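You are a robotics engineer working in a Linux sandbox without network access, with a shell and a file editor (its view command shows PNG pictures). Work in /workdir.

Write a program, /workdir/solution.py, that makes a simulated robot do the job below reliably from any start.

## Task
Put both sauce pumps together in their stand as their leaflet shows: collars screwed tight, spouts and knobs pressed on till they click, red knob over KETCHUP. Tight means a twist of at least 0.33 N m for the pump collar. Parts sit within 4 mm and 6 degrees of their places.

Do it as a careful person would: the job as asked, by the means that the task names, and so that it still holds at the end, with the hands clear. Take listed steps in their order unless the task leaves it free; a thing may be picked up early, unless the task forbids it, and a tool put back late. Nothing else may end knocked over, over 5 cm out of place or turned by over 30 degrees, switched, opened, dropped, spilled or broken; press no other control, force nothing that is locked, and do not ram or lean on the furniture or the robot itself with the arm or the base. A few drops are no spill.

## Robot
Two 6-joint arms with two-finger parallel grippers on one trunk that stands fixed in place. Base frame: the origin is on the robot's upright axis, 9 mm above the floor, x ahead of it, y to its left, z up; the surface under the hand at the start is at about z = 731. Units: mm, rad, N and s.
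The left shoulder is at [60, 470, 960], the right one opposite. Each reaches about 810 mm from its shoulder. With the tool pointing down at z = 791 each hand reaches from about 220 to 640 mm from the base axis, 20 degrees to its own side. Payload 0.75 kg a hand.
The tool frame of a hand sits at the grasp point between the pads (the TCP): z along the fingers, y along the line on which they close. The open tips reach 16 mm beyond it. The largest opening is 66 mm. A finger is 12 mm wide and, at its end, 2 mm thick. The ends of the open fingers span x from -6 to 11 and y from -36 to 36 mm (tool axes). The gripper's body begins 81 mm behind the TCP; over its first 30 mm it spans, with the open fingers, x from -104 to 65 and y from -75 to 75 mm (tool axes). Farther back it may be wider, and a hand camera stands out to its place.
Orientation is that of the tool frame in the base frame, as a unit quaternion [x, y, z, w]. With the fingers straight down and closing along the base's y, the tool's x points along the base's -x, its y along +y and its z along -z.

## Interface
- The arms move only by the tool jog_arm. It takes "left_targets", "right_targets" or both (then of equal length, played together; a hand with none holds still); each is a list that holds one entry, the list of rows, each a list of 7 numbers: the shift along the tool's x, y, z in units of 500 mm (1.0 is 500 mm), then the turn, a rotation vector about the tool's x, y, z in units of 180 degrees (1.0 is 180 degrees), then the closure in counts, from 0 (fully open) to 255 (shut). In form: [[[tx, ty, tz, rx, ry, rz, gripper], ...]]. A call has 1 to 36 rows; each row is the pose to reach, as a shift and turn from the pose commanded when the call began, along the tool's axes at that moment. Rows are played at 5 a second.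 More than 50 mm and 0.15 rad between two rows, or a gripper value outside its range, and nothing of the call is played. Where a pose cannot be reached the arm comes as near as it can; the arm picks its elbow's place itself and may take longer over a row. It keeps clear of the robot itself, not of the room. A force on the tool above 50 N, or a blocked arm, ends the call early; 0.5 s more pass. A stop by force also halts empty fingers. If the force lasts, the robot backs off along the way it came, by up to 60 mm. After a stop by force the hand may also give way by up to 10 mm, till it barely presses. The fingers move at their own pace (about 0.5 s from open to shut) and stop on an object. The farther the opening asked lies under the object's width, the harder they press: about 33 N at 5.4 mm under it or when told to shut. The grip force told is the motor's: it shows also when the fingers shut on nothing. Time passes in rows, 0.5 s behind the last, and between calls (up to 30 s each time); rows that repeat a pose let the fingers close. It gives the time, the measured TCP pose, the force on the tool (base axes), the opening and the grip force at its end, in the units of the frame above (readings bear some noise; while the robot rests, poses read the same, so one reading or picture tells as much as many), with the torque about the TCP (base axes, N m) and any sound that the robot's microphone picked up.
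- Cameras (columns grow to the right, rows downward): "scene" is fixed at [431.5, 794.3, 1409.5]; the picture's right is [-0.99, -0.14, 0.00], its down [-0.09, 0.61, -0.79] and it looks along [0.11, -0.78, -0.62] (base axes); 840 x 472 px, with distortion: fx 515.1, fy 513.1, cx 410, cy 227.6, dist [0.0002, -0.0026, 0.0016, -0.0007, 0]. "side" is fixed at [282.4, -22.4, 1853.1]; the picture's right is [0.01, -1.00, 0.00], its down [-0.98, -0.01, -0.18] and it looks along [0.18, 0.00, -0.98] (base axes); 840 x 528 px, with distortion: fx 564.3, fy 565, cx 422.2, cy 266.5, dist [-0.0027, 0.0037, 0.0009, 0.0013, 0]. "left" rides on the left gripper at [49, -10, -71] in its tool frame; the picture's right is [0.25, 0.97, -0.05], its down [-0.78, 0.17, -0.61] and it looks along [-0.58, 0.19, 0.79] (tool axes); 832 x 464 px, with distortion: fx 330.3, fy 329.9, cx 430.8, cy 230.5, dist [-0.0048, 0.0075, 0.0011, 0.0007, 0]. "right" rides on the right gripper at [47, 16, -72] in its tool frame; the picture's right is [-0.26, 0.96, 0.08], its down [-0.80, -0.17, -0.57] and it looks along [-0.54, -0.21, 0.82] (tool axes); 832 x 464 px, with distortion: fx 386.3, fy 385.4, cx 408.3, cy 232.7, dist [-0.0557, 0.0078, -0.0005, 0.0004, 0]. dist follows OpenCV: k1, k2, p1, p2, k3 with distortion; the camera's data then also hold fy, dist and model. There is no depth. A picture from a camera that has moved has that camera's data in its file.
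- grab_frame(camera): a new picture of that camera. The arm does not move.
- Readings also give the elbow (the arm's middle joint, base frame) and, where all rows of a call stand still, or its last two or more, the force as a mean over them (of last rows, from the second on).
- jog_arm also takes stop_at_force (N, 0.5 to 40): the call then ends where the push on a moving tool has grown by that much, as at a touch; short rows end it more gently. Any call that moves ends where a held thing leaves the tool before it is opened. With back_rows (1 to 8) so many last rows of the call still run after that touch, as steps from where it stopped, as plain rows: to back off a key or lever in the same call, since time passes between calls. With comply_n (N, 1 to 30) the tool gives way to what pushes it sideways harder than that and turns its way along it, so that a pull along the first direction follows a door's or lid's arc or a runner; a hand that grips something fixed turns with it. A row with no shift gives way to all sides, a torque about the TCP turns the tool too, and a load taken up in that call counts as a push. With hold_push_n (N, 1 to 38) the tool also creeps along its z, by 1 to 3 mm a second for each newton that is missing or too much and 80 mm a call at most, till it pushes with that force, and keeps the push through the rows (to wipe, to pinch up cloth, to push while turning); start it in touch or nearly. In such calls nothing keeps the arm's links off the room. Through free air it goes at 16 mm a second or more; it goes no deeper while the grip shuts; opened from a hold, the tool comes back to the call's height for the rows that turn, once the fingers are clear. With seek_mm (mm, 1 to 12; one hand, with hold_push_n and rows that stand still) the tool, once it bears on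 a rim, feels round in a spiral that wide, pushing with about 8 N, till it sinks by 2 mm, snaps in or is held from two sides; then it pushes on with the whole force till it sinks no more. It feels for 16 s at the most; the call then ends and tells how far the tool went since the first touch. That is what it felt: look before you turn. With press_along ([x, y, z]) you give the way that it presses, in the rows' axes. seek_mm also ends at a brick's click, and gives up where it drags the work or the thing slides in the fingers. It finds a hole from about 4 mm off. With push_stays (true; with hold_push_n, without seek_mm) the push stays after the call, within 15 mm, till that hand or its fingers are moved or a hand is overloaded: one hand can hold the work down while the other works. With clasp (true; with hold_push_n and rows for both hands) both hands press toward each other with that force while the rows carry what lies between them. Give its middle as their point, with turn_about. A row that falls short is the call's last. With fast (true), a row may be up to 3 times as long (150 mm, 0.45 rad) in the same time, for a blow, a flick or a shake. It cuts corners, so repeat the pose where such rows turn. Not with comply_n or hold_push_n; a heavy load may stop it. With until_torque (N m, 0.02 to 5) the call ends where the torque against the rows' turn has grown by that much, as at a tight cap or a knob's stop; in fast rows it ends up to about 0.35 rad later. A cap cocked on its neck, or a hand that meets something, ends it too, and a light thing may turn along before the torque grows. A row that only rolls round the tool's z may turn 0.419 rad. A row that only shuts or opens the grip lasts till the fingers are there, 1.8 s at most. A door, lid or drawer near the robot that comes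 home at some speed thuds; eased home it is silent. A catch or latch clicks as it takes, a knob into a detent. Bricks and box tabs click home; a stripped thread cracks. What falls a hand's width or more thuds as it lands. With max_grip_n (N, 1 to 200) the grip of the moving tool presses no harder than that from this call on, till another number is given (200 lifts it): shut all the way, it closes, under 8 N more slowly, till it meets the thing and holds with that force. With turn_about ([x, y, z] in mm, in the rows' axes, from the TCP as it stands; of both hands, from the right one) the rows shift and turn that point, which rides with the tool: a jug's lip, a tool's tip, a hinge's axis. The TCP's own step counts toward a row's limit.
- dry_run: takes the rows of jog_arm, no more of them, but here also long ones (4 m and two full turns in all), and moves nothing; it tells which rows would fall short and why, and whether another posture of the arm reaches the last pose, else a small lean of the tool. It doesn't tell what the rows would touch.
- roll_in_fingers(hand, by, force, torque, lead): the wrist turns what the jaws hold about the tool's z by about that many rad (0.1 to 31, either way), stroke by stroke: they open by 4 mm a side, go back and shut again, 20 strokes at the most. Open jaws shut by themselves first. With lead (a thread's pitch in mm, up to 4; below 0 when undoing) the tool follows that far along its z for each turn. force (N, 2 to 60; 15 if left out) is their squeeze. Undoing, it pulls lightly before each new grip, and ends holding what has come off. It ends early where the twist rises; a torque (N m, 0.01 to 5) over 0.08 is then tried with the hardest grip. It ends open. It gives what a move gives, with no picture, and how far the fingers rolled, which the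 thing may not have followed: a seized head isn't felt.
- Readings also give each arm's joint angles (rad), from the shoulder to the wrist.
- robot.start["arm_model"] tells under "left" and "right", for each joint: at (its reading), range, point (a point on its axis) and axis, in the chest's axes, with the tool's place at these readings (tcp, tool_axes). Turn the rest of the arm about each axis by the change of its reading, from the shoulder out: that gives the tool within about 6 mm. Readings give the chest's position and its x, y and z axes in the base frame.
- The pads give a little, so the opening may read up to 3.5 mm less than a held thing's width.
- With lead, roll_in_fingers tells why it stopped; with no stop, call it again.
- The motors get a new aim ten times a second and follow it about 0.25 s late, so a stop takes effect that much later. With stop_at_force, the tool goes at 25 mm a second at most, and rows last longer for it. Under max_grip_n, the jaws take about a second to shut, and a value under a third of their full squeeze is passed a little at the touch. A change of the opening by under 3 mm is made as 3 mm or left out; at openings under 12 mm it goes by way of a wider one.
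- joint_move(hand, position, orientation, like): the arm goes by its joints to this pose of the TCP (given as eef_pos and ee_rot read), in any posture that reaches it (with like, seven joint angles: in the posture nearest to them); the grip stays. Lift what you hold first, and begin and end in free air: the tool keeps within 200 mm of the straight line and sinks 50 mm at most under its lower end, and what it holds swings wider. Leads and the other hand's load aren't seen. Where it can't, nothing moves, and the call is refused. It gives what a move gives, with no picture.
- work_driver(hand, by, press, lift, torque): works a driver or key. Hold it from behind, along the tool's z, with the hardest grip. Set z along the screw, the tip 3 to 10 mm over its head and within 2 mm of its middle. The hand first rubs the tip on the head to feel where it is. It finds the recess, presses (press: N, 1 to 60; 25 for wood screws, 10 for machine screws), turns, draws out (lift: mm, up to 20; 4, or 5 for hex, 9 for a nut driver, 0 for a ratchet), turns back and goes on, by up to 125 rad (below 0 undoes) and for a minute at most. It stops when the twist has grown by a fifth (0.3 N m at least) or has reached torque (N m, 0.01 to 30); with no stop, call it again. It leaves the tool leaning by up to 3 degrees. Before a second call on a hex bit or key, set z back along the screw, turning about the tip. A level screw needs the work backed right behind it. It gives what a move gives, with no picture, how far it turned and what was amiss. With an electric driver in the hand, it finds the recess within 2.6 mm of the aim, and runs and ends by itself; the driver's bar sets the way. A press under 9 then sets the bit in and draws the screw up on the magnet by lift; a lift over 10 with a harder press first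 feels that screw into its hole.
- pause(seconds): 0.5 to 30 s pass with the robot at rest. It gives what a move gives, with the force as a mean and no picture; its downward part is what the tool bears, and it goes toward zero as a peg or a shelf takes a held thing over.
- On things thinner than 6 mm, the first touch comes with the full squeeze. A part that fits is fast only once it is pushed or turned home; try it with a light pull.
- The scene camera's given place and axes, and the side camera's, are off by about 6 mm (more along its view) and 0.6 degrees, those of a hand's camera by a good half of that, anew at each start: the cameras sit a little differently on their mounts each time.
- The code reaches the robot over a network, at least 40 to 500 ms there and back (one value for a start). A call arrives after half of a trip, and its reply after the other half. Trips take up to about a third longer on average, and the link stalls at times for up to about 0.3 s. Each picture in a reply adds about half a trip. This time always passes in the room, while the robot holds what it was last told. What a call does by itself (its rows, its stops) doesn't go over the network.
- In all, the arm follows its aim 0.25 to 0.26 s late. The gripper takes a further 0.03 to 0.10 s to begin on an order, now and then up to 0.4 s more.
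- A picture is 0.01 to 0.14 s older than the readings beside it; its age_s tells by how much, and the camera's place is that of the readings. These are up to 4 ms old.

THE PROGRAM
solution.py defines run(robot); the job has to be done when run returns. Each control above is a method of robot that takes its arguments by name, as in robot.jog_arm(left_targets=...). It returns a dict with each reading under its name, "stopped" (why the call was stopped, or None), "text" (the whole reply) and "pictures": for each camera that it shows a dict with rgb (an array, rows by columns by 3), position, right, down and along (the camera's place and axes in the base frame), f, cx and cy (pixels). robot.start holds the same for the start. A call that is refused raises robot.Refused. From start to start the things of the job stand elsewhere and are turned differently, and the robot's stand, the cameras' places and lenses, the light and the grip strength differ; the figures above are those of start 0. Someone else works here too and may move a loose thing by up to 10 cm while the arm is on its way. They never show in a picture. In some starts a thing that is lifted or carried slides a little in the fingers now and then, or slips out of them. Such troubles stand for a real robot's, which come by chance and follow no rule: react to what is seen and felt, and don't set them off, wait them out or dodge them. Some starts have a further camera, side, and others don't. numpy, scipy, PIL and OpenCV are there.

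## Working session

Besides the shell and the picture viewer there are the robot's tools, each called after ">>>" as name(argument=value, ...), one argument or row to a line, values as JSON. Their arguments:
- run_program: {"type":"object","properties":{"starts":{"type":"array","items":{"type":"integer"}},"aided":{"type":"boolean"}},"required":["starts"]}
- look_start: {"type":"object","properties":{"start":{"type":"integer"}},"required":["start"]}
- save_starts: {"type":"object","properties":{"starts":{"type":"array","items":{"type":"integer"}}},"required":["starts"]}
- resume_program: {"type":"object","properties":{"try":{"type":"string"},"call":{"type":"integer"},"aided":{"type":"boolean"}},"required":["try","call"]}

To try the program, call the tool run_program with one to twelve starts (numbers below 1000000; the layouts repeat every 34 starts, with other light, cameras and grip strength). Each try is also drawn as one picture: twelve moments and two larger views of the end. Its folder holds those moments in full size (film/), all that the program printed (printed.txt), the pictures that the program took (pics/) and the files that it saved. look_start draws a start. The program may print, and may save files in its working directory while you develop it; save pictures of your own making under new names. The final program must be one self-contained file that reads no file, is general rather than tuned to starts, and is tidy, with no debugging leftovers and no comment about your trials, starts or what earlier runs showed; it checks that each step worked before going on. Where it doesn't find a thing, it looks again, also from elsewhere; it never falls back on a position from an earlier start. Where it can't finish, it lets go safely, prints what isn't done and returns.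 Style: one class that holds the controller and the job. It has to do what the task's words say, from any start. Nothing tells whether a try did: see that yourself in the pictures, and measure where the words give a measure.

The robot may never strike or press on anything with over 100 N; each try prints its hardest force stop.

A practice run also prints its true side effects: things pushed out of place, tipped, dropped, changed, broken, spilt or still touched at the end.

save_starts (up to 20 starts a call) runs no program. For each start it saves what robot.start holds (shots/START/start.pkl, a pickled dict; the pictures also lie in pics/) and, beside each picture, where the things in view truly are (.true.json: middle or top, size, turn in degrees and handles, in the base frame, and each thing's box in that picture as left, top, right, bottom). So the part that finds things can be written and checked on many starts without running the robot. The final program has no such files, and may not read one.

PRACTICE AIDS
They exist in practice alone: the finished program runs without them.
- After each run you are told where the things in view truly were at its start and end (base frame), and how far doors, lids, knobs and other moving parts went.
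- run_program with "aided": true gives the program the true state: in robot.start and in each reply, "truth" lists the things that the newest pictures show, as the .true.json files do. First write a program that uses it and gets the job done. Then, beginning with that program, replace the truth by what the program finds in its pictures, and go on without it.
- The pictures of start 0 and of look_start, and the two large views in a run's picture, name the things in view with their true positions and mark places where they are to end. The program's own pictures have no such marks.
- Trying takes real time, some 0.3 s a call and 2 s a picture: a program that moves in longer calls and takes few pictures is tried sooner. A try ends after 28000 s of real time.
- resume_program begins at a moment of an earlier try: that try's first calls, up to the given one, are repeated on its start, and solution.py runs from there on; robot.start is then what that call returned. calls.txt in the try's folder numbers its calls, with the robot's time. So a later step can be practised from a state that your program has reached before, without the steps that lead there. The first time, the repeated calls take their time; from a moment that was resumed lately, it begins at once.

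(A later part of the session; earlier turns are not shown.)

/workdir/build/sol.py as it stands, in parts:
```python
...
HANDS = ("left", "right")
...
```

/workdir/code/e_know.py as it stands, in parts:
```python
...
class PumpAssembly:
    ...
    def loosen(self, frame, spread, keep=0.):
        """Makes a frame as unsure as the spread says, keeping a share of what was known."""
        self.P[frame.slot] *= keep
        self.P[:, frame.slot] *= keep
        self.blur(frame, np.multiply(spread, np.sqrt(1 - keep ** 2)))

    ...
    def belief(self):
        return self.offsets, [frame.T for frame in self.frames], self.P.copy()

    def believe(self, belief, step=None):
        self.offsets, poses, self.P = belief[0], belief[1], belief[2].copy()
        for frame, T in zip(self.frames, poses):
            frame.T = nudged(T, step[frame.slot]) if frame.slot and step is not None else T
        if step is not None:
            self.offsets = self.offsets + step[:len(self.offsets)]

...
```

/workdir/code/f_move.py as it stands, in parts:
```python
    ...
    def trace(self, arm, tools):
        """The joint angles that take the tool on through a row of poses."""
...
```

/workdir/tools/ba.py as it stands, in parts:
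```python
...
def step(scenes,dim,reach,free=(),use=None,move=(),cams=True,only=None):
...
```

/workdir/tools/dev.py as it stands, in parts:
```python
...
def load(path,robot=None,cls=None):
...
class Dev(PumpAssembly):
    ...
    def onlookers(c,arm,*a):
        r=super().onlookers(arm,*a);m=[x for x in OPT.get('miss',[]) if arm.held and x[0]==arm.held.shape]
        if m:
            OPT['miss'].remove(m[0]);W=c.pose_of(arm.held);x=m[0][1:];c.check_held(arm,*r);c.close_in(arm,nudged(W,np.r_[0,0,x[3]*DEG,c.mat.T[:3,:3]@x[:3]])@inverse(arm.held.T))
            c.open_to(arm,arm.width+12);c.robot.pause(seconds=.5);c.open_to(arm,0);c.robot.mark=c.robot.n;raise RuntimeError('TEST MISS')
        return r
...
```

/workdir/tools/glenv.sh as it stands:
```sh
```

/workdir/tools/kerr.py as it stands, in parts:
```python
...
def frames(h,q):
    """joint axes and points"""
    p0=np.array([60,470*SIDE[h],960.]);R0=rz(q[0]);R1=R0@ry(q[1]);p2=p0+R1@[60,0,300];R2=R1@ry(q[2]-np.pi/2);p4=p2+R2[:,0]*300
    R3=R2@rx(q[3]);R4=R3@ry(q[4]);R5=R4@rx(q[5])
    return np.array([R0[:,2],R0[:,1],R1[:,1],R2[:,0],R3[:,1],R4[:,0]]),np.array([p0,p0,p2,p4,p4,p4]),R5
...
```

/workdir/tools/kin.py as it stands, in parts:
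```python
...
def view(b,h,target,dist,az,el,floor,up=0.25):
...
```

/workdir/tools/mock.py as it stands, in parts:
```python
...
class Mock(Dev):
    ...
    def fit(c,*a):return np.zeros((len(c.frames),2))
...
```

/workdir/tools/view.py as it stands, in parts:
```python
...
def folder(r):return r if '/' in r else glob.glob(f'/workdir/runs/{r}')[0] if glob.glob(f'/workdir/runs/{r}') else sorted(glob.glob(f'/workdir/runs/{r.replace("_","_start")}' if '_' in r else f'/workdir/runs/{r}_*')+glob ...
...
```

```bash
cd /workdir && . tools/env.sh; cat code/c_arms.py; grep -n -i "finger\|plunger" code/a_geom.py; cat code/g_plan.py
```

```text
# ------------------------------------------------------------------------------------------------- the arms

HANDS = ("left", "right")
SIDE = {"left": 1, "right": -1}
UPPER_ARM, FOREARM, HAND = np.array([60., 0, 300]), 300, 199.7
WIDE_OPEN, FULL_SQUEEZE = 66, 200
JOINT_LOW, JOINT_HIGH = np.array([-3, -1.78, .07, -3, -1.8, -3]), np.array([3, 1.19, 3, 3, 2.15, 3])
TIPS = np.array([3.2, 0, 16.7])
BENT = np.array([0, 0, 0, 0, 9, 0])
LEAST_MOVE = np.array([.035, .035, .05, .12, .08, .2]) * DEG
STIFFNESS = np.array([65, 240, 235, 58, 78, 30]) * 1000.
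MIRROR = np.diag([1., -1, 1, 1])
DOWN = np.diag([-1., 1, -1])


def links(shoulder, q):
    """Poses of the upper arm, the forearm, the rolled forearm and the tool at joint angles q (..., 6)."""
    upper = pose(about(Z, q[..., 0]) @ about(Y, q[..., 1]), shoulder)
    fore = upper @ pose(about(Y, q[..., 2] - np.pi / 2), UPPER_ARM)
    rolled = fore @ pose(about(X, q[..., 3]), FOREARM * X)
    tool = rolled @ pose(about(Y, q[..., 4]) @ about(X, q[..., 5])) @ pose(about(Y, np.pi / 2), HAND * X)
    return upper, fore, rolled, tool


def joints(shoulder, T, near=np.zeros(6)):
    """Joint angles for tool poses, and the angle by which they keep off their limits (below 0: out of reach)."""
    wrist = T[..., :3, 3] - HAND * T[..., :3, 2] - shoulder
    upper, lean = norm(UPPER_ARM), np.arctan2(UPPER_ARM[0], UPPER_ARM[2])
    stretch = (norm(wrist) ** 2 - upper ** 2 - FOREARM ** 2) / (2 * upper * FOREARM)
    bend = np.arccos(np.clip(stretch, -1, .99))
    swing = np.arctan2(wrist[..., 1], wrist[..., 0])
    pitch = (np.arctan2(norm(wrist[..., :2]), wrist[..., 2]) - lean
             - np.arctan2(FOREARM * np.sin(bend), upper + FOREARM * np.cos(bend)))
    M = about(Y, np.pi / 2 - pitch - bend - lean) @ about(Z, -swing) @ T[..., :3, :3] @ about(Y, -np.pi / 2)
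    one, other = (np.stack([swing, pitch, bend + lean, np.arctan2(sign * M[..., 1, 0], -sign * M[..., 2, 0]),
                            sign * np.arccos(np.clip(M[..., 0, 0], -1, 1)),
                            np.arctan2(sign * M[..., 0, 1], sign * M[..., 0, 2])], -1) for sign in (1, -1))
    q = np.where((norm(one - near) < norm(other - near))[..., None], one, other)
    return q, np.minimum(np.minimum(q - JOINT_LOW, JOINT_HIGH - q).min(-1), 3 * (.975 - stretch))


def joint_twists(shoulder, q):
    """Each joint's axis and the speed that it gives to the point at the origin, as columns."""
    upper, fore, rolled, tool = links(shoulder, q)
    axes = np.array([Z, upper[:3, 1], upper[:3, 1], fore[:3, 0], rolled[:3, 1], tool[:3, 2]])
    return np.r_[axes.T, np.cross([shoulder, shoulder, fore[:3, 3]] + [rolled[:3, 3]] * 3, axes).T]


def sag_and_play(q):
    """How far the joints hang beyond their aim by their weight, and how far friction holds them back."""
    upper, fore, rolled, tool = links(np.zeros(3), q)
    hand = .08 * tool[..., :3, 2]
    forearm = hand + .452 * fore[..., :3, 0]
    whole = forearm + .00261 * fore[..., :3, 3]
    load = np.stack([9.81 * (np.cross(Z, lever) * axis).sum(-1) for lever, axis in (
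        (whole, Z), (whole, upper[..., :3, 1]), (forearm, upper[..., :3, 1]), (hand, fore[..., :3, 0]),
        (hand, rolled[..., :3, 1]), (hand, Z))], -1)
    return ((load * [0, .123, .11, 1.2, .5, 0] + [0, .1, 0, 0, 0, 0]) * DEG,
            (np.abs(load) * [0, .06, 0, 0, 0, 0] + [.24, .15, .37, .12, .1, .12]) * DEG)


def joint_line(stops, step=.025):
    """Joint angles every few steps on straight lines through some stops."""
    stops = np.array(stops)
    way = np.r_[0, np.cumsum(norm(np.diff(stops, axis=0) * [1, 1, .7, .35, .35, .25]) + 1e-9)]
    marks = np.linspace(0, way[-1], int(way[-1] / step) + 2)
    return np.transpose([np.interp(marks, way, angles) for angles in stops.T])


def eased(rows):
    """The shares of a way that a few more than so many rows cover, starting and ending slowly."""
    steps = np.arange(int(rows + 1.7)) + .5
    steps = np.minimum(steps, steps[::-1]).clip(None, 1.7)
    return np.cumsum(steps) / steps.sum()


def tool_axes(azimuth, tilt, bank=0):
    """The tool leaning from straight down toward an azimuth, with the camera on its near side."""
    return about(Z, azimuth) @ about(X, bank) @ about(Y, -np.asarray(tilt, float)) @ DOWN


def balls_in(x0, x1, y0, y1, z0, z1, radius):
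    """Balls (x, y, z, radius) that fill a box, with a little to spare."""
    rows = [np.linspace(a + radius, b - radius, max(round((b - a) / radius / 1.5), 1))
            for a, b in ((x0, x1), (y0, y1), (z0, z1))]
    return [(*centre, radius * 1.15 + 3) for centre in itertools.product(*rows)]


def finger_balls():
    found, levels = [], [-64, -50, -39.5, 16.7]
    for z in (16.7, 14, 11, 7.5, 3.5, -1, -6, -12, -19, -27, -36, -46, -56, -66):
        spare = max(10 - z, 0) / 25
        x0, x1 = np.interp(z, levels, [-24, -27, -21.9, -1.8]), np.interp(z, levels, [26, 28, 19, 8.3])
        faces = np.interp(z, levels, [8.9, 7, 5.65, .16]), np.interp(z, levels, [24.6, 24.6, 24.6, 1.15])
        found += [(x, y, z + .109 * y, spare) for x in np.linspace(x0, x1, 3) for y in faces[z > 12:]]
    return np.array(found)


FINGER_BALLS = finger_balls()
PALM_BALLS = np.array(balls_in(-27, 27, -75, 75, -108, -80, 14) + balls_in(-104, -24, -23, 23, -145, -100, 20)
                      + balls_in(-30, 30, -32, 32, -230, -108, 27) + balls_in(27, 65, -24, 24, -111, -72, 10))


def hand_balls(opening):
    finger = FINGER_BALLS + [0, opening / 2, 0, 0]
    return np.r_[finger, finger @ MIRROR, PALM_BALLS]


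197:def finger_pieces():
198:    """The finger on the tool's +y side, with its pad at y = 0."""
241:    "plunger": [lathe([(None, 0), (7.8, 0), (10.3, 2.5), (10.3, 13), (5.9, 13), (5.9, 71.5), (4.5, 73), (None, 73)],
251:    "finger": finger_pieces(),
    # --------------------------------------------------------------------------------------------- planning

    def grips_of(self, holds):
        return stretched(holds.tips, self.scale) @ pose(at=-TIPS)

    def crowding(self, tools, jaws, obstacles, lenient=False, shutting=True):
        """The cost of being near to things, at tool poses, on the way there and when the jaws shut."""
        cost = np.zeros(len(tools))
        for back, shut in [(0, 0), (14, 0), (34, 0)] + ([(0, 1)] if shutting else [(20, 0), (27, 0)]):
            for opening in np.unique(jaws[:, shut]):
                i = np.flatnonzero((jaws[:, shut] == opening) & np.isfinite(cost))
                room = self.room(backed(tools[i], back), hand_balls(opening * self.scale), obstacles, 12) + 2 * shut
                nearness = 8 * np.exp(-room.clip(-2, 12) / 2.5) - .06
                cost[i] = np.maximum(cost[i], np.where(room < .5 - 2 * lenient, np.inf, nearness).sum(0))
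        return cost

    def strain(self, arm, tools, lift, lenient=False):
        """The cost of tool poses to an arm that must also lift them and draw them back."""
        cost, i = np.full(len(tools), np.inf), np.flatnonzero(tools[:, 2, 2] < .1)
        i = i[norm(tools[i, :3, 3] - HAND * tools[i, :3, 2] - arm.shoulder) < norm(UPPER_ARM) + FOREARM]
        q, margin = joints(arm.shoulder, tools[i])
        moved, margins = joints(arm.shoulder, np.array([shifted(tools[i], lift * Z), backed(tools[i], 45)]), q)
        margin, bend = np.minimum(margin, margins.min(0)), (np.r_[q[None], moved][..., 4] * np.sign(q[:, 4])).min(0)
        cost[i] = np.where(margin < -.03 * lenient, np.inf, 1.5 * np.exp(-margin.clip(-1) / .06) + 6 * np.exp(-bend.clip(0) / .14)
                           + .15 * (q[:, 3] ** 2 + q[:, 5] ** 2) + 2 * (1 + tools[i, 2, 2]) ** 2)
        return cost

    def holds(self, arm, part, places, grips, jaws, lift, lenient=False):
        """For each place of a part and each grip, the least cost of holding it so, and the tool's pose.

        It costs more to come as the hand did when it missed the part.
        """
        tools = places[:, None, None] @ stretched(part.kind.likes, self.scale) @ grips[:, None]
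        shape, tools = tools.shape[:3], tools.reshape(-1, 4, 4)
        cost = self.strain(arm, tools, lift, lenient)
        i = np.flatnonzero(np.isfinite(cost))
        cost[i] += self.crowding(tools[i], jaws[np.unravel_index(i, shape)[1]], self.obstacles(part), lenient)
        for missed in part.missed:
            cost[i] += 4 * np.exp(-(((tools[i] - missed) * [1, 1, 1, .03]) ** 2).sum((1, 2)))
        best = cost.reshape(shape).argmin(2) + np.arange(0, len(cost), shape[2]).reshape(shape[:2])
        return cost[best], tools[best]

    def spots(self, part, tipped=False):
        """Poses in which a part can be laid down: in the open, a spout also in a holder, at a pinch just as it is held.

        A tipped part is stood on its edge so that it settles right side up.
        """
        kind, mat, obstacles, arm = part.kind, self.pose_of(self.mat), self.obstacles(part), part.parent.arm
        rests = kind.rests[:2 if kind.turns == ROUND or kind.name == "spout" else 1]
        if tipped:
            rests = resting(kind.shape, TIPPED)
        if arm and arm.tries > 3:
            R, balls = (inverse(mat) @ self.pose_of(part))[:3, :3], self.load(arm)
            lowest = (apply(pose(R) @ inverse(part.T), balls[:, :3])[:, 2] - balls[:, 3]).min()
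            rests = [pose(R, -(R @ kind.shape.middle) * [1, 1, 0] - lowest / self.scale * Z)]

        def room(poses, balls, *ignored):
            things = [thing for thing in obstacles if thing[0] not in ("ground", *ignored)]
            return self.room(mat @ stretched(poses, self.scale), np.insert(balls, 3, 0, axis=1), things, rim + 70).min(0)

        points = np.array(list(itertools.product(range(-290, 100, 15), range(-400, 401, 20), [0.])))
        points[:, 2], rim = self.ground(points), min(kind.shape.radius, 65) + 12
        points = points[np.ptp(self.ground(points[:, None] + rim * np.array([X, Y, -X, -Y, 0 * Z])), axis=1) == 0]
        openness = room(pose(at=points), np.outer([10, 60], Z))
        points = points[np.unique([(norm(apply(mat, points)[:, :2] - wish) - 5 * openness).argmin()
                                   for wish in ((340, 0), (380, 260), (380, -260))])]
        poses = (pose(at=points)[:, None] @ turned_round(kind, rests)).reshape(-1, 4, 4)
        poses = poses[(np.ptp(self.ground(apply(poses, kind.cloud)), axis=1) == 0) & (room(poses, kind.cloud) > 15)]
        if kind.name == "spout":
            upright = np.array([pose(about(Z, azimuth * DEG), (x, y, 0)) for x, y, *_ in HOLDERS[3::5]
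                                for azimuth in range(0, 360, 30)])
            poses = np.r_[poses, upright[room(upright, kind.cloud, "mat") > (10 if part is self.wanted else 70)]]
        return mat @ stretched(poses, self.scale)

    def plan(self, part, goals, patience):
        """The cost, arm and grip for taking a part to one of some poses, and the spot where it is laid down first, if any.

        After a miss, the fingers may graze what lies round the part.
        """
        kind, grips, jaws = part.kind, self.grips_of(part.kind.holds), part.kind.holds.jaws
        own = kind.holds.costs + part.shunned + self.crowding(grips, jaws, [(kind.name, np.eye(4), self.scale)], shutting=False) / 2

        def costs(places, lift, wanted, lenient=0):
            found = np.full((len(places), 2, len(grips)), np.inf)
            for number, arm in enumerate(self.arms):
                i = np.flatnonzero(np.isfinite(np.broadcast_to(wanted, (2, len(grips)))[number]))
                if len(i) and len(places):
                    found[:, number, i] = self.holds(arm, part, places, grips[i], jaws[i], lift, lenient)[0]
            return found

        start = costs(self.pose_of(part)[None], 35, own, np.interp(part.misses, [1, 3], [0, 1]))[0] + own
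        end = costs(goals, kind.mouth - kind.drop + 14, own).min(0, initial=np.inf)
        totals, spots = (start + end)[None], []
        if not totals.min() < start.min() + (end + own).min() + patience and np.isfinite(start.min() + end.min()):
            spots = self.spots(part)
            for wanted in (np.minimum(start, end), own):
                between, onward = costs(spots, 30, wanted), end
                for _ in range(3):
                    via = between + (between + own + onward).min((1, 2), keepdims=True) + patience
                    onward = np.minimum(end, via.min(0, initial=np.inf))
                totals = start + np.r_[end[None], via]
                if totals.min() < 30 + patience:
                    break
        spot, number, grip = np.unravel_index(totals.argmin(), totals.shape)
        return Record(cost=totals.min(), arm=self.arms[number], grip=grip, spot=spots[spot - 1] if spot else None)
```

```bash
cd /workdir && . tools/env.sh; cat > tools/tpress.py <<'E'
"""Plunger presses: hand height and force step by step."""
import sys,re,view
for run in sys.argv[1:]:
    print('==',run);on=False;row=[]
    for l in open(view.folder(run)+'/trace.txt'):
        w=l.split()
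        if len(w)<3:continue
        if w[2]=='put_in':on=w[3]=='plunger'
        if not on:continue
        nums=lambda s:[float(x) for x in s.split()]
        b=re.findall(r'\[([^\[\]]*)\]',l)
        if w[2]=='press':home=nums(b[0])[2];row=[f'{w[0]} home {home:.0f} {" ".join(w[-3:])}:'];depth=len(l)-len(l[12:].lstrip())
        elif row and w[2]=='glide' and len(b)>=3:
            e=nums(b[1]);row.append(f'{nums(b[0])[2]+e[2]-home:.0f}/{nums(b[-1])[2]:.0f}')
        elif row and w[2]=='set_upright':print(' '.join(row));row=[]
        if w[2]=='set_upright' and b:print('   lean',b[0],w[-1][:4])
        if w[2]=='pose_in' and nums(b[0])[5]>-20:print('   SEEN',b[0],w[-1][:4])
E
python tools/tpress.py 040_266 026_149 037_271 028_182 040_298 | cut -c1-220
```

```text
== 040_266
419 home 898 t40 a-42 35: 28/7 27/9 27/16 26/19 16/17 15/18 -0/20
   lean -0.6  1.4 -0.  0.57
   SEEN -2.8 -2.6  0.   0.6 -0.3  7.7 0.60
442 home 894 t43 a-43 43: 16/7 16/12 16/15 15/19 10/20 7/23 3/22 -7/20
   lean -3.8  4.5 -0.3 0.67
   lean -5.   5.6 -0.5 0.77
   lean -4.7  4.9 -0.4 0.87
   lean -4.8  4.7 -0.4 0.84
   SEEN -3.6 -5.2  0.   0.5 -0.2 13.  0.81
475 home 892 t46 a-43 43: 20/9 20/12 20/15 16/16 12/19 8/19 7/20 -4/19
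   lean -6.   5.2 -0.5 0.6
   lean -5.2  3.9 -0.4 0.74
   lean -3.4  1.9 -0.1 0.72
   lean -2.4  1.  -0.1 0.80
   SEEN -1.3 -2.3 -0.   0.3 -0.2  2.1 0.83
506 home 894 t42 a-43 43: 10/7 10/11 10/14 10/17 5/20 -8/18
   lean -3.8  3.8 -0.2 0.64
   lean -5.4  5.  -0.5 0.78
   lean -3.6  2.4 -0.2 0.65
   lean -1.6  0.7 -0.  0.84
   SEEN -0.6 -1.  -0.   0.6 -0.2 11.5 0.88
532 home 893 t41 a-43 43: 19/10 19/10 19/14 19/18 12/20 7/22 7/24 4/26 1/26 -1/26
   lean -1.6  0.8 -0.  0.95
   SEEN -0.4 -1.  -0.   0.8 -0.3 -1.  0.96
580 home 897 t41 a33 35: 28/4 27/8 27/15 27/16 19/19 14/20 4/20 -1/20
   lean -1.5 -0.6 -0.  0.69
   SEEN  0.3 -1.6  0.  -0.4 -0.6 27.  0.67
602 home 894 t41 a32 43: 35/8 35/13 34/15 30/16 28/18 25/16 26/12 14/21 14/18 -3/22
   lean -2.2 -2.3 -0.1 0.46
   lean -3.3 -2.8 -0.2 0.57
   lean -2.9 -2.1 -0.1 0.62
   lean -2.3 -1.7 -0.1 0.61
   SEEN  0.  -1.7  0.  -0.6 -0.2 12.4 0.53
635 home 895 t41 a31 43: 20/7 20/12 19/14 20/12 8/20 4/19 -10/18
   lean -0.5  0.4 -0.  0.59
   SEEN -0.5 -0.1  0.  -0.3 -0.3  6.6 0.63
653 home 896 t39 a32 43: 15/9 14/12 14/17 14/22 11/21 8/23 4/21 1/24 -0/24
   lean  0.3  0.1 -0.  0.85
   SEEN -0.1 -0.3 -0.  -0.2  0.1  6.  0.89
673 home 895 t39 a32 43: 13/6 13/11 13/16 13/20 12/21 5/24 5/22 -12/22
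   lean  1.1  0.7 -0.  0.80
   SEEN -0.7  0.5  0.  -0.2 -0.1  0.2 0.86
== 026_149
448 home 908 t41 a-49 35: 26/6 26/5 26/9 4/12 -2/13 -2/0
   lean -1.7  0.9 -0.  0.57
   SEEN -1.6 -2.7  0.   0.1 -0.  -1.2 0.88
493 home 910 t21 a41 35: 27/2 27/7 26/18 26/19 24/21 10/23 -2/17 -1/0
   lean -8.  -9.1 -1.3 0.62
   lean -7.9 -9.1 -1.3 0.21
   lean -8.  -9.  -1.3 0.23
   lean -8.  -9.1 -1.3 0.20
   SEEN  5.9 -6.1  0.   1.3  1.4 14.3 0.74
527 home 904 t28 a41 43: 22/12 22/10 22/13 22/19 20/22 14/22 9/22 4/23 -1/20 -0/0
   lean -6.2 -7.  -0.8 0.42
   lean -7.7 -6.4 -0.9 0.70
   lean -7.5 -5.8 -0.8 0.73
   lean -6.  -4.9 -0.5 0.78
   SEEN  4.6 -5.2 -0.   2.2  1.7 11.9 0.8
558 home 905 t26 a40 43: 19/8 19/11 19/15 18/18 15/21 14/17 1/22 -2/22 -1/0
   lean -4.9 -4.2 -0.4 0.55
   lean -5.9 -3.9 -0.4 0.63
   lean -5.1 -2.6 -0.3 0.65
   lean -3.4 -1.5 -0.1 0.74
   SEEN  1.1 -2.5  0.   2.5  2.2 10.  0.79
588 home 905 t21 a39 43: 17/7 17/8 17/18 16/17 13/23 11/24 10/23 -2/21 -2/0
   lean -4.  -1.9 -0.2 0.70
   lean -2.7 -1.2 -0.1 0.77
   lean -1.  -0.1 -0.  0.86
   SEEN  0.1 -1.  -0.   3.   2.5  6.9 0.76
614 home 904 t30 a39 43: 14/9 14/15 14/14 14/17 14/24 10/24 5/26 2/27 0/28 1/0
   lean -0.5  0.5 -0.  0.48
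   SEEN  0.4 -1.6  0.   2.8  2.2  6.1 0.62
634 home 906 t22 a39 43: 7/7 6/10 6/14 6/17 3/22 3/21 -6/22 -5/0
   lean -1.7  0.2 -0.  None
   SEEN  0.7 -2.2  0.   2.6  2.  -1.6 0.82
== 037_271
377 home 908 t43 a-35 35: 26/6 26/10 26/17 25/20 25/22 22/26 21/27 -0/23
   lean -5.3  4.1 -0.4 0.78
   lean -4.6  3.1 -0.3 0.76
   lean -2.   1.2 -0.  0.91
   lean -0.3  0.1 -0.  0.95
   SEEN -0.7 -2.6  0.  -0.   0.   7.9 0.93
413 home 904 t41 a37 43: 16/8 16/6 15/14 15/17 14/19 4/23 4/23 -8/26
   lean -2.7  1.3 -0.1 None
   lean -2.1  0.1 -0.  None
   lean -2.8 -0.1 -0.1 None
   lean -3.7 -0.5 -0.1 None
   SEEN -0.1 -5.4 -0.   0.  -0.2  7.8 0.73
443 home 904 t43 a51 43: 16/7 15/10 15/9 15/19 14/16 8/26 2/25 -6/24
   lean -5.3 -0.7 -0.3 None
   lean -5.5 -0.8 -0.3 None
   lean -6.2 -1.3 -0.4 None
   lean -6.2 -1.3 -0.4 None
   SEEN  3.5 -7.2  0.  -0.5 -0.4  1.3 0.9
490 home 909 t21 a38 35: 27/9 27/10 26/15 26/21 25/21 13/19 10/23 -2/22
   lean -2.  -4.2 -0.2 0.42
   lean -1.8 -4.2 -0.2 0.47
   lean -1.5 -3.  -0.1 0.45
   lean -0.  -0.4 -0.  0.72
   SEEN  1.8 -2.4  0.   0.6  0.8 13.9 0.84
525 home 904 t23 a38 43: 22/11 21/10 21/16 21/18 14/19 11/23 7/22 7/18 -1/23
   lean -2.  -3.6 -0.1 None
   lean -2.  -3.6 -0.1 0.06
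   lean -2.9 -1.8 -0.1 None
   lean -7.  -2.1 -0.5 0.69
   SEEN  2.5 -5.3  0.   5.   3.   1.7 0.81
   SEEN  2.5 -5.3  0.   5.   3.   1.7 0.81
570 home 909 t20 a40 35: 16/-1 9/-0 3/0 2/3 2/6 1/14 1/19 1/20 0/24 -14/20
   lean -1.  -1.2 -0.  None
   SEEN  1.6 -2.1 -0.  -0.   0.2 -1.6 0.84
== 028_182
586 home 905 t50 a-25 35: 27/8 27/4 27/9 26/14 22/17 22/13 10/19 10/16 -2/22 6/0
   lean -0.8  0.9 -0.  0.38
   SEEN -0.9 -1.4 -0.  -0.2  0.3  5.9 0.62
636 home 902 t24 a35 43: 9/6 9/5 9/18 8/22 8/23 8/27 8/28 8/29 8/32 7/36 7/40 9/0
   lean -14.4  -5.4  -2.1 None
   lean -12.1  -3.3  -1.4 0.6
   lean -12.1  -3.4  -1.4 0.15
   lean -12.1  -3.2  -1.4 0.14
   SEEN   1.1 -11.4   0.    5.1   2.6   3.9 0.79
   SEEN   1.1 -11.4   0.    5.1   2.6   3.9 0.79
689 home 906 t30 a35 35: 24/1 20/1 10/2 4/-1 1/9 1/9 1/11 0/15 0/16 3/0
   lean  4.6  4.2 -0.3 0.69
   lean  5.   3.9 -0.3 0.36
   lean  1.4  1.2 -0.  0.76
   SEEN -1.3  2.9  0.  -0.8 -0.4 -0.1 0.68
741 home 907 t21 a-44 35: 26/6 26/10 25/19 25/17 17/19 11/22 11/17 1/23 -3/30 -1/0
   lean  0.4  0.1 -0.  0.75
   SEEN -0.3  0.2  0.  -0.7  0.1 -0.7 0.75
== 040_298
402 home 902 t41 a-40 35: 26/6 26/10 26/14 26/18 26/20 26/24 23/27 23/31 22/33 22/38
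   lean -0.1  0.6 -0.  0.66
   SEEN -0.2 -0.   0.  -0.9  0.8 11.1 0.68
428 home 898 t40 a35 43: 18/6 18/14 18/15 18/22 16/26 15/27 13/28 4/26 -2/29
   lean -0.  -0.7 -0.  None
   SEEN  1.1 -0.9 -0.  -0.7 -0.1 -1.3 0.96
472 home 897 t40 a-9 35: 26/8 26/10 26/18 26/18 25/22 21/24 21/26 11/25 8/24 -2/26
   lean -0.3 -1.6 -0.  0.5
   SEEN  1.4 -0.7 -0.  -0.4  0.  -0.9 0.41
```

```bash
cd /workdir && . tools/env.sh; cat > tools/tplunge.py <<'E'
"""Multi-start heights of the last seated plunger in saved states."""
from dev import *
import view
for run in sys.argv[1:]:
    d=view.folder(run);print('==',run)
    seen=[(int(l.split()[0])) for l in open(d+'/trace.txt') if 'pose_in plunger' in l and 'None' not in l]
    cams={}
    for l in open(d+'/trace.txt'):
        if 'check_seat plunger' in l:w=l.split();cams[int(w[0])+len([x for x in w[4:] if x in HANDS])]=(int(w[3].split('#')[1]),len([x for x in w[4:] if x in HANDS]))
    for n in sorted(set(seen)):
        f=sorted(glob.glob(f'{d}/state_{n:04}_*.pkl'))
        if not f or n not in cams:continue
        c=load(f[-1]);part=c.frames[cams[n][0]]
        if part.bay is None:continue
        views=c.views[-cams[n][1]:];out=[f'{n} cams {len(views)} was {part.T[2,3]-58.4:.1f} ({part.fit}) |'[:32]]
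        c.loosen(part,(2,2,2,.5,.5,3));start=c.belief();T=part.T
        for h in range(0,31,6):
            part.T=T.copy();part.T[2,3]=58.4+h
            m,due=c.fit(views,[part])[part.number]
            out.append(f'{part.T[2,3]-58.4:5.1f} {m:.0f}/{due:.0f} t{np.degrees(np.arccos(part.T[2,2])):.0f}')
            c.believe(start)
        print('  '.join(out))
E
python tools/tplunge.py 040_294 040_266 040_298 040_259 040_296 040_282 037_271 037_250 2>&1 | cut -c1-200
```

```text
== 040_294
431 cams 2 was 6.6 (0.8461538461    6.6 56/65 t1    6.6 56/65 t1    6.8 56/65 t1   18.0 44/87 t1   24.0 36/100 t1   30.0 32/104 t1
452 cams 1 was -0.7 (0.96875) |   -0.9 32/32 t1   -0.1 32/32 t1   12.0 22/43 t1   17.4 20/51 t1   24.0 17/58 t1   29.9 14/62 t1
494 cams 2 was 25.4 (0.768292682    3.9 24/52 t8    7.0 27/55 t9   18.1 40/68 t11   25.1 56/77 t12   25.6 60/78 t12   25.9 63/78 t12
524 cams 1 was 12.0 (0.6) |    3.8 12/23 t15   11.6 15/29 t15   13.5 22/31 t17   14.5 23/31 t18   21.7 13/38 t16   28.5 5/43 t16
614 cams 2 was 5.2 (0.5932203389    4.3 36/57 t1    8.8 39/64 t1   17.1 55/76 t2   17.9 56/76 t2   18.4 54/76 t3   28.5 39/86 t3
641 cams 1 was 11.6 (0.666666666    2.5 21/31 t1    9.4 26/35 t2   13.9 34/40 t2   14.3 36/40 t1   21.7 25/48 t1   29.1 17/52 t1
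661 cams 1 was 2.7 (0.6451612903   -0.1 20/30 t1   10.4 28/37 t2   11.7 32/37 t1   13.0 31/39 t2   21.4 24/49 t1   29.4 17/54 t1
678 cams 1 was 2.4 (0.6206896551    3.4 19/30 t1    8.7 24/34 t2    9.6 28/35 t1   13.1 29/40 t2   22.4 20/47 t1   30.7 15/54 t1
707 cams 1 was 10.1 (0.705882352    6.1 20/31 t7    9.4 24/35 t7   10.5 25/34 t8   12.7 24/34 t10   22.0 11/43 t10   29.0 8/44 t9
740 cams 1 was 9.0 (0.6363636363    1.8 20/27 t2    8.6 22/33 t2    9.1 21/34 t1   16.6 17/41 t2   23.8 14/48 t2   29.7 11/51 t2
770 cams 1 was 5.9 (0.9354838709    5.2 29/31 t2    5.9 29/31 t2    6.6 29/32 t3   16.7 24/46 t2   23.9 18/52 t3   29.8 16/55 t3
799 cams 1 was 3.6 (0.8571428571    2.8 22/27 t3    4.4 25/29 t4    6.6 27/30 t6   17.4 15/43 t4   23.7 12/45 t5   29.4 11/51 t5
824 cams 1 was 1.8 (0.8214285714    1.1 23/27 t2    2.6 23/28 t2   12.1 21/39 t2   17.9 16/45 t2   23.9 14/49 t2   31.9 11/58 t2
== 040_266
433 cams 2 was 7.7 (0.609375) |    6.2 37/59 t4   10.2 40/68 t4   16.6 50/76 t5   23.3 56/91 t6   25.0 71/93 t6   25.0 71/93 t6
466 cams 1 was 13.0 (0.813953488    4.6 28/35 t6    6.7 32/38 t6   11.5 35/44 t6   18.4 44/54 t6   18.7 46/54 t7   29.9 29/66 t7
499 cams 1 was 2.1 (0.8333333333    1.3 31/35 t2   11.2 33/43 t2   15.1 35/46 t3   15.4 35/46 t3   23.9 28/60 t3   29.9 24/65 t3
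526 cams 1 was 11.5 (0.888888888    4.4 32/37 t0   10.9 40/43 t0   11.2 41/44 t1   18.1 34/59 t1   24.0 28/62 t1   30.0 26/67 t1
547 cams 1 was -1.0 (0.967741935   -1.1 30/31 t1   -0.5 29/30 t2   12.8 24/42 t1   17.6 21/52 t1   24.0 16/57 t1   30.0 14/61 t1
595 cams 2 was 27.0 (0.676190476    3.9 36/64 t1   12.4 47/74 t2   14.4 45/76 t2   24.1 61/101 t1   27.0 76/103 t1   27.1 78/104 t1
628 cams 1 was 12.4 (0.531914893    2.6 22/36 t1    6.6 25/41 t1   15.7 30/52 t1   22.3 50/60 t1   22.8 45/62 t1   23.7 46/63 t1
647 cams 1 was 6.6 (0.6341463414    5.0 21/38 t1    7.4 25/40 t1   12.0 29/47 t1   21.1 51/61 t1   21.3 52/61 t1   26.6 38/63 t1
667 cams 1 was 6.0 (0.8918918918    5.6 32/38 t1    6.1 33/38 t0    6.7 32/39 t1   18.1 25/56 t0   24.0 21/60 t0   30.0 16/65 t0
686 cams 1 was 0.2 (0.8611111111    0.3 31/36 t1    0.9 30/36 t0   12.0 23/48 t1   17.8 24/59 t1   24.0 15/63 t1   30.0 12/67 t1
== 040_298
420 cams 2 was 11.1 (0.688524590    4.0 38/54 t0   10.6 42/62 t0   16.0 48/74 t0   21.8 67/87 t0   23.1 68/89 t0   24.1 62/93 t0
442 cams 1 was -1.3 (0.961538461   -1.1 25/26 t2    0.2 24/25 t3   12.0 19/36 t2   17.7 18/46 t2   24.0 14/51 t2   30.0 12/53 t2
489 cams 2 was -0.9 (0.419354838   -0.6 26/61 t2    0.1 26/62 t2    5.1 21/66 t2   17.8 18/71 t2   23.8 16/75 t2   31.3 11/82 t2
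== 040_259
424 cams 2 was -1.6 (0.923076923   -1.6 48/52 t3   -1.3 49/52 t3   11.7 40/64 t4   18.6 38/84 t4   23.1 34/90 t4   28.7 28/96 t4
463 cams 2 was -0.4 (0.903846153   -0.4 48/52 t2   -0.1 45/52 t2   13.5 40/74 t2   14.4 41/75 t2   23.9 25/93 t3   29.6 22/95 t3
== 040_296
391 cams 2 was -1.6 (0.903846153   -1.8 47/52 t2   -1.5 46/52 t2   12.2 35/69 t3   17.9 30/82 t3   23.8 25/92 t3   29.4 21/96 t4
435 cams 2 was -0.1 (0.696428571   -0.2 41/56 t1   -0.0 41/56 t1   14.5 40/75 t1   15.1 41/77 t1   23.3 34/92 t1   30.7 24/103 t1
== 040_282
436 cams 2 was -1.8 (0.711538461   -1.6 45/53 t1   -1.1 44/53 t1   12.1 36/70 t1   17.6 31/79 t1   24.1 27/92 t1   30.1 21/99 t1
474 cams 2 was 0.2 (0.9183673469    0.2 46/49 t1    0.3 45/49 t1   12.0 37/62 t1   18.0 35/73 t1   24.0 34/85 t1   29.9 30/91 t1
== 037_271
404 cams 2 was 7.9 (0.9344262295    5.5 48/58 t3    7.9 59/62 t3    8.0 56/61 t3   17.8 44/70 t3   23.6 45/79 t3   30.1 39/93 t4
437 cams 1 was 7.8 (0.7352941176   -0.8 29/30 t6   -0.0 29/31 t7   12.8 23/40 t6   18.3 21/47 t6   23.2 14/51 t6   28.9 12/53 t7
467 cams 1 was 1.3 (0.9) |    1.3 27/29 t8    2.1 27/30 t9   11.3 22/37 t8   17.3 17/47 t8   23.1 14/57 t9   28.8 10/61 t9
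517 cams 2 was 13.9 (0.842857142    5.0 42/62 t3   10.3 51/65 t3   14.0 57/69 t3   14.2 59/69 t3   21.3 47/81 t4   31.5 38/93 t4
587 cams 2 was -1.6 (0.843137254   -1.5 45/52 t3   -1.0 44/52 t3   11.3 34/66 t3   17.2 33/73 t4   22.6 29/81 t4   29.0 22/86 t5
== 037_250
475 cams 2 was -0.9 (0.666666666   -0.5 42/51 t1   -0.4 42/51 t1   13.1 29/70 t1   18.1 24/77 t1   24.1 21/84 t2   30.8 17/98 t2
517 cams 2 was -0.4 (0.759259259   -0.4 41/53 t0   -0.2 42/54 t0   10.7 38/71 t1   16.8 34/76 t0   21.4 31/86 t1   30.0 21/93 t1
```

```bash
cd /workdir && . tools/env.sh; for d in runs/040_*; do echo "$(basename $d): $(grep ' xx \|!! stopped\|!! [a-z]' $d/trace.txt | grep -v 'None' | awk '{n=$1; $1="";$2="";$3="";$4=""; if(n!=l) printf "%s%s; ", n, $0; l=n}' | sed "s/RuntimeError('//g;s/')//g;s/  */ /g" | cut -c1-700)"; done
```

```text
040_start259: 211 Refused('it found no way there; nothing moved; 476 Refused('it found no way there; nothing moved; 
040_start266: 559 Refused('it found no way there; nothing moved; 1087 the way to the spout is blocked; 1093 the way to the spout is blocked; 
040_start282: 81 in row 6 (right hand): the held thing left the tool; the commanded pose is now the measured one; 
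040_start285: 28 the pan is not in the grip; 182 the lid has moved; 748 Refused('it found no way there; nothing moved; 
040_start286: 149 the lid has moved; 335 Refused('it found no way there; nothing moved; 693 Refused('it found no way there; nothing moved; 
040_start289: 136 Refused('it found no way there; nothing moved; 314 Refused('it found no way there; nothing moved; 377 something lies in the way of the plunger; 448 Refused('it found no way there; nothing moved; 780 Refused('it found no way there; nothing moved; 
040_start294: 526 the plunger has moved; 569 the plunger is not in its place; 
040_start295: 
040_start296: 777 Refused('it found no way there; nothing moved; 
040_start298: 103 the jar is not in the grip; 105 in row 1 (right hand): the held thing left the tool; the commanded pose is now the measured one; 109 the jar is not in the grip; 
040_start302: 
040_start331: 905 the spout is not in the grip; 
```

```bash
cd /workdir && . tools/env.sh; ts_ 040_266 1062 1125 140 | grep -v "^[0-9]* look\|close_in\|rise" | head -90; echo ------; ts_ 040_289 366 392 140 | grep -v "^[0-9]* look\|close_in\|rise"; echo -----;  ts_ 040_331 893 924 140 | grep -v "^[0-9]* look\|close_in\|rise"
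```

```text
1064 glide L [544.1 38. 911.2] t55 a4 err [0.9 0.2 0.5] F [-6.2 7.6 1. ] w 21.1
1066 glide L [551.1 38.2 897. ] t55 a4 err [0.3 1.8 -1.6] F [-6.2 6.8 1. ] w 21.1
1067 glide L [551.1 38.2 897. ] t55 a4 err [0.8 -1.2 1.5] F [2.2 -3.1 -2.8] w 21.1
1068 glide L [551.1 38.2 897. ] t55 a4 err [0.4 -1.3 1.2] F [6.6 -10.2 -3.1] w 21.1
1069 glide L [551.1 38.2 897. ] t55 a4 err [0. 0.2 0.5] F [7.4 -9.7 -2.5] w 21.1
1071 open_to L 0.00 -> 8.1
1073 point_ahead 1.3 [0.3 -4.9] 0.6545454545454545
1073 press L [554.8 39.5 888.2] t50 a3 43
1074 glide L [554.8 39.5 894.6] t50 a3 err [0.2 -0.4 3. ] F [-6.7 6.6 6.3] w 8.1
1075 glide L [554.8 39.5 894.6] t50 a3 err [0.6 -0.2 3. ] F [-2.3 2.2 10.2] w 8.1
1076 glide L [554.8 39.5 894.6] t50 a3 err [0.6 -0. 3. ] F [-0.9 1. 13.7] w 8.1
1077 !! None heard: snap
1077 glide L [554.8 39.5 894.6] t50 a3 err [0.4 0.5 -0.2] F [-2. 1.6 16.7] w 8.1
1079 open_to L 20.80 -> 21.1
1080 glide L [537.2 38.1 931.9] t50 a3 err [0.6 0.4 0.7] F [9. -9.9 -1.5] w 21.1
1080 check_seat spout#31 L right
1082 pose_in spout [-0.1 -2.9 1.3 0.8 -0.1 1.2] 0.6419753086419753
1082 real 71.2
1082 put_in spout -1
1082 pose_in spout [106.5 -15.2 -8.9 3. -348.9 -95. ] None
1082 plan spout#32 arr(1, 4, 4) 4 -> {cost=15.34 arm=right grip=677 spot=[598.6 -379.8 742.6] t180 a1}
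1082 pick R spout#32 677
1085 glide R [560.2 -448.6 762.4] t51 a87 err [-0.8 0.9 2. ] F [1.3 -1.4 2.9] w 27.0
1087 glide R [558.7 -442.4 749.5] t51 a87 err [3.3 -1.7 6.2] F [-10.2 1.4 10. ] w 27.0
1087 xx approach RuntimeError('the way to the spout is blocked')
1087 xx pick RuntimeError('the way to the spout is blocked')
1087 recover
1088 glide R [563.8 -453.3 773.3] t51 a86 err [-0.5 0.3 0.3] F [-1.1 0.8 -3.6] w 27.0
1088 pose_in spout [108.6 -18.1 -11.3 4.7 -351.1 -92.7] 0.828125
1088 plan spout#32 arr(1, 4, 4) 6 -> {cost=19.24 arm=right grip=714 spot=[598.4 -380. 742.6] t180 a2}
1088 pick R spout#32 714
1091 glide R [554.1 -448. 763.2] t51 a71 err [-0.4 -0.1 0.8] F [-6.4 1.6 3.4] w 34.0
1093 glide R [556.5 -442.2 750. ] t52 a71 err [1.5 -3.6 7.6] F [-11.9 0.3 15.2] w 34.0
1093 xx approach RuntimeError('the way to the spout is blocked')
1093 xx pick RuntimeError('the way to the spout is blocked')
1093 recover
1094 glide R [556.4 -449.8 766.6] t52 a70 err [-0.7 -1. 1.3] F [7.1 -1.7 -5.7] w 34.0
1094 pose_in spout [111. -18. -9.2 3.5 -351.4 -90.9] 0.7846153846153846
1094 plan spout#32 arr(1, 4, 4) 8 -> {cost=33.74 arm=right grip=917 spot=[598.4 -380. 742.6] t180 a3}
1094 hindrance spout#32 arr(1, 4, 4) 33.74
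1094 pick R spout#32 917
1096 hop R [671.6 -634.2 881.1] t60 a-11 err [-9.7 -22.6 -4. ] 
1099 glide R [553.4 -449.3 770.7] t54 a73 err [1.3 -0.3 0.1] F [-6. 1.2 3.2] w 24.1
1101 glide R [556.2 -441.8 759.5] t54 a71 err [0.9 -0. 0.7] F [1.5 0.5 1.9] w 24.1
1102 open_to R 0.00 -> 14.8
1103 glide R [556.2 -441.8 794.5] t54 a71 err [0.5 0.3 -0. ] F [7. -1.4 -4.5] w 14.8
1104 set_down R arr(1, 4, 4)
1106 hop R [586.4 -479.8 790.1] t37 a11 err [-3.2 -17.1 -5.6] 
1110 glide R [584.2 -389.8 790.3] t52 a33 err [-1.3 -1.3 0.4] F [-6.5 -0.1 2.1] w 14.8
1111 glide R [584.2 -389.8 790.3] t52 a33 err [0.1 -0.3 0.5] F [-6.3 -0.6 1.8] w 14.8
1113 glide R [583.5 -390.4 791. ] t50 a33 err [-0.5 0.4 -1.7] F [-1.1 0.8 -4.4] w 14.8
1114 glide R [583.5 -390.4 791. ] t50 a33 err [-1.2 -0.2 -0.8] F [1.7 -0.5 -5. ] w 14.8
1115 glide R [583.5 -390.4 791. ] t50 a33 err [-0.3 0. -0.2] F [-5. 0. 2.1] w 14.8
1117 glide R [583.3 -390.6 780.5] t50 a34 err [0.1 0.7 0.9] F [-4.4 0.1 2.9] w 14.8
1119 glide R [582.9 -391. 774.7] t52 a34 err [1.5 1.5 4.6] F [-7.1 -1.5 9.1] w 15.2
1120 glide R [582.9 -391. 774.7] t52 a34 err [1.8 1.4 4.4] F [-6.9 -0.7 8. ] w 15.2
1121 glide R [582.9 -391. 774.7] t52 a34 err [1.6 1.3 4.4] F [-4.4 -0.2 7.2] w 15.2
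1122 glide R [582.9 -391. 774.7] t52 a34 err [1.6 1.3 4.3] F [-4. 0.4 5.7] w 15.2
1122 wiggle R [582.9 -391. 774.7] t52 a34
1124 glide R [582.9 -391. 774.7] t52 a34 err [-0.7 0.2 -1.1] F [-0.3 0.8 -4.8] w 15.2
1125 open_to R 24.42 -> 24.1
------
366 glide R [428.4 57. 815.9] t40 a31 err [-0.1 -0.3 -0.3] F [-3.1 -7.3 2.3] w 27.8
367 open_to R 0.00 -> 9.6
368 glide R [428.4 57. 850.9] t40 a31 err [-0.6 -1. -1.6] F [-1. 0.6 -4.4] w 9.6
369 insert R plunger#1
374 glide R [606.9 -19.5 940.3] t41 a45 err [-0.7 -0.1 -3.9] F [2.4 2.3 2.5] w 9.6
375 glide R [606.9 -19.5 940.3] t41 a45 err [1.2 1.9 8.9] F [11.1 9.4 0.4] w 9.6
377 xx insert RuntimeError('something lies in the way of the plunger')
377 recover
377 insert R plunger#1
382 glide R [606.9 -19.3 940.2] t41 a45 err [-0.1 0.5 -9.3] F [10.2 8.3 4.3] w 9.6
385 glide R [606.9 -19.3 930. ] t41 a45 err [-0.1 0.5 1. ] F [13.2 10.4 0. ] w 9.6
387 press R [607.1 -19.1 902.6] t41 a45 35
388 glide R [607.1 -19.1 928. ] t41 a45 err [-0.5 -0. 0. ] F [-5.3 -3.6 5.1] w 9.6
389 glide R [607.1 -19.1 925. ] t41 a45 err [0.1 0.7 -0.2] F [9.4 7.5 5.6] w 9.6
390 glide R [607.1 -19.1 921.9] t41 a45 err [-0.2 0.1 2.9] F [2.9 3.7 1. ] w 9.6
391 glide R [607.1 -19.1 921.7] t41 a45 err [-1.2 -1. -5.1] F [3.6 1.7 7.8] w 9.6
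392 glide R [607.1 -19.1 913.6] t41 a45 err [-1.4 -1.1 -2.8] F [6.5 3.2 7.3] w 9.6
-----
894 pose_in spout [0. -3.6 1.3 0.1 -0.1 1. ] 0.6
894 real 63.7
894 push_home spout#31
894 park right
898 glide L [517.9 86.5 916. ] t44 a2 err [1.1 -0.7 0.9] F [-0.7 -0.9 2.4] w 21.1
900 glide L [524.2 86.7 901.2] t44 a2 err [1.2 -0.9 1.1] F [-1.4 0.1 1.9] w 21.1
901 glide L [524.2 86.7 901.2] t44 a2 err [0. 2.4 0.4] F [-3.3 4. -0.1] w 21.1
902 glide L [524.2 86.7 901.2] t44 a2 err [1.2 0.4 1.3] F [-3.4 4.6 1.2] w 21.1
903 glide L [524.2 86.7 901.2] t44 a2 err [-0.4 0.4 -1.7] F [-2.3 2.5 0.2] w 21.1
905 open_to L 0.00 -> 14.3
905 xx push_home RuntimeError('the spout is not in the grip')
905 recover
906 open_to L 20.92 -> 21.2
907 glide L [507.9 86.6 938.1] t43 a3 err [0.4 2.4 -4. ] F [1. -2.2 -3. ] w 21.2
907 real 64.1
907 push_home spout#31
910 glide L [518. 87.2 916.1] t44 a2 err [-0. -0.7 0.6] F [1.4 -1.1 2.6] w 21.2
912 glide L [524.2 87. 901.3] t44 a2 err [-0.4 -0. 1.3] F [-4.5 4.7 1.1] w 21.2
913 open_to L 0.00 -> 8.2
915 point_ahead -1.1 [1.1 -4.8] 0.7226890756302521
915 press L [528. 87.2 892.7] t39 a2 43
916 glide L [528. 87.2 899.1] t39 a2 err [0.4 -0.1 2.4] F [-6.7 6.2 5.4] w 8.2
917 !! None heard: snap
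917 glide L [528. 87.2 898.6] t39 a2 err [0.5 -0.1 2.1] F [0.4 -1. 12.7] w 8.2
919 open_to L 20.92 -> 21.1
920 glide L [514.1 87.1 941. ] t39 a2 err [-0.3 0.8 -2.2] F [0.7 -0.5 -4.2] w 21.1
920 check_seat spout#31 L right
922 pose_in spout [-0.3 -1.8 1.6 0.8 -0.1 -0.1] 0.49382716049382713
922 leave
922 park left
923 park right
```

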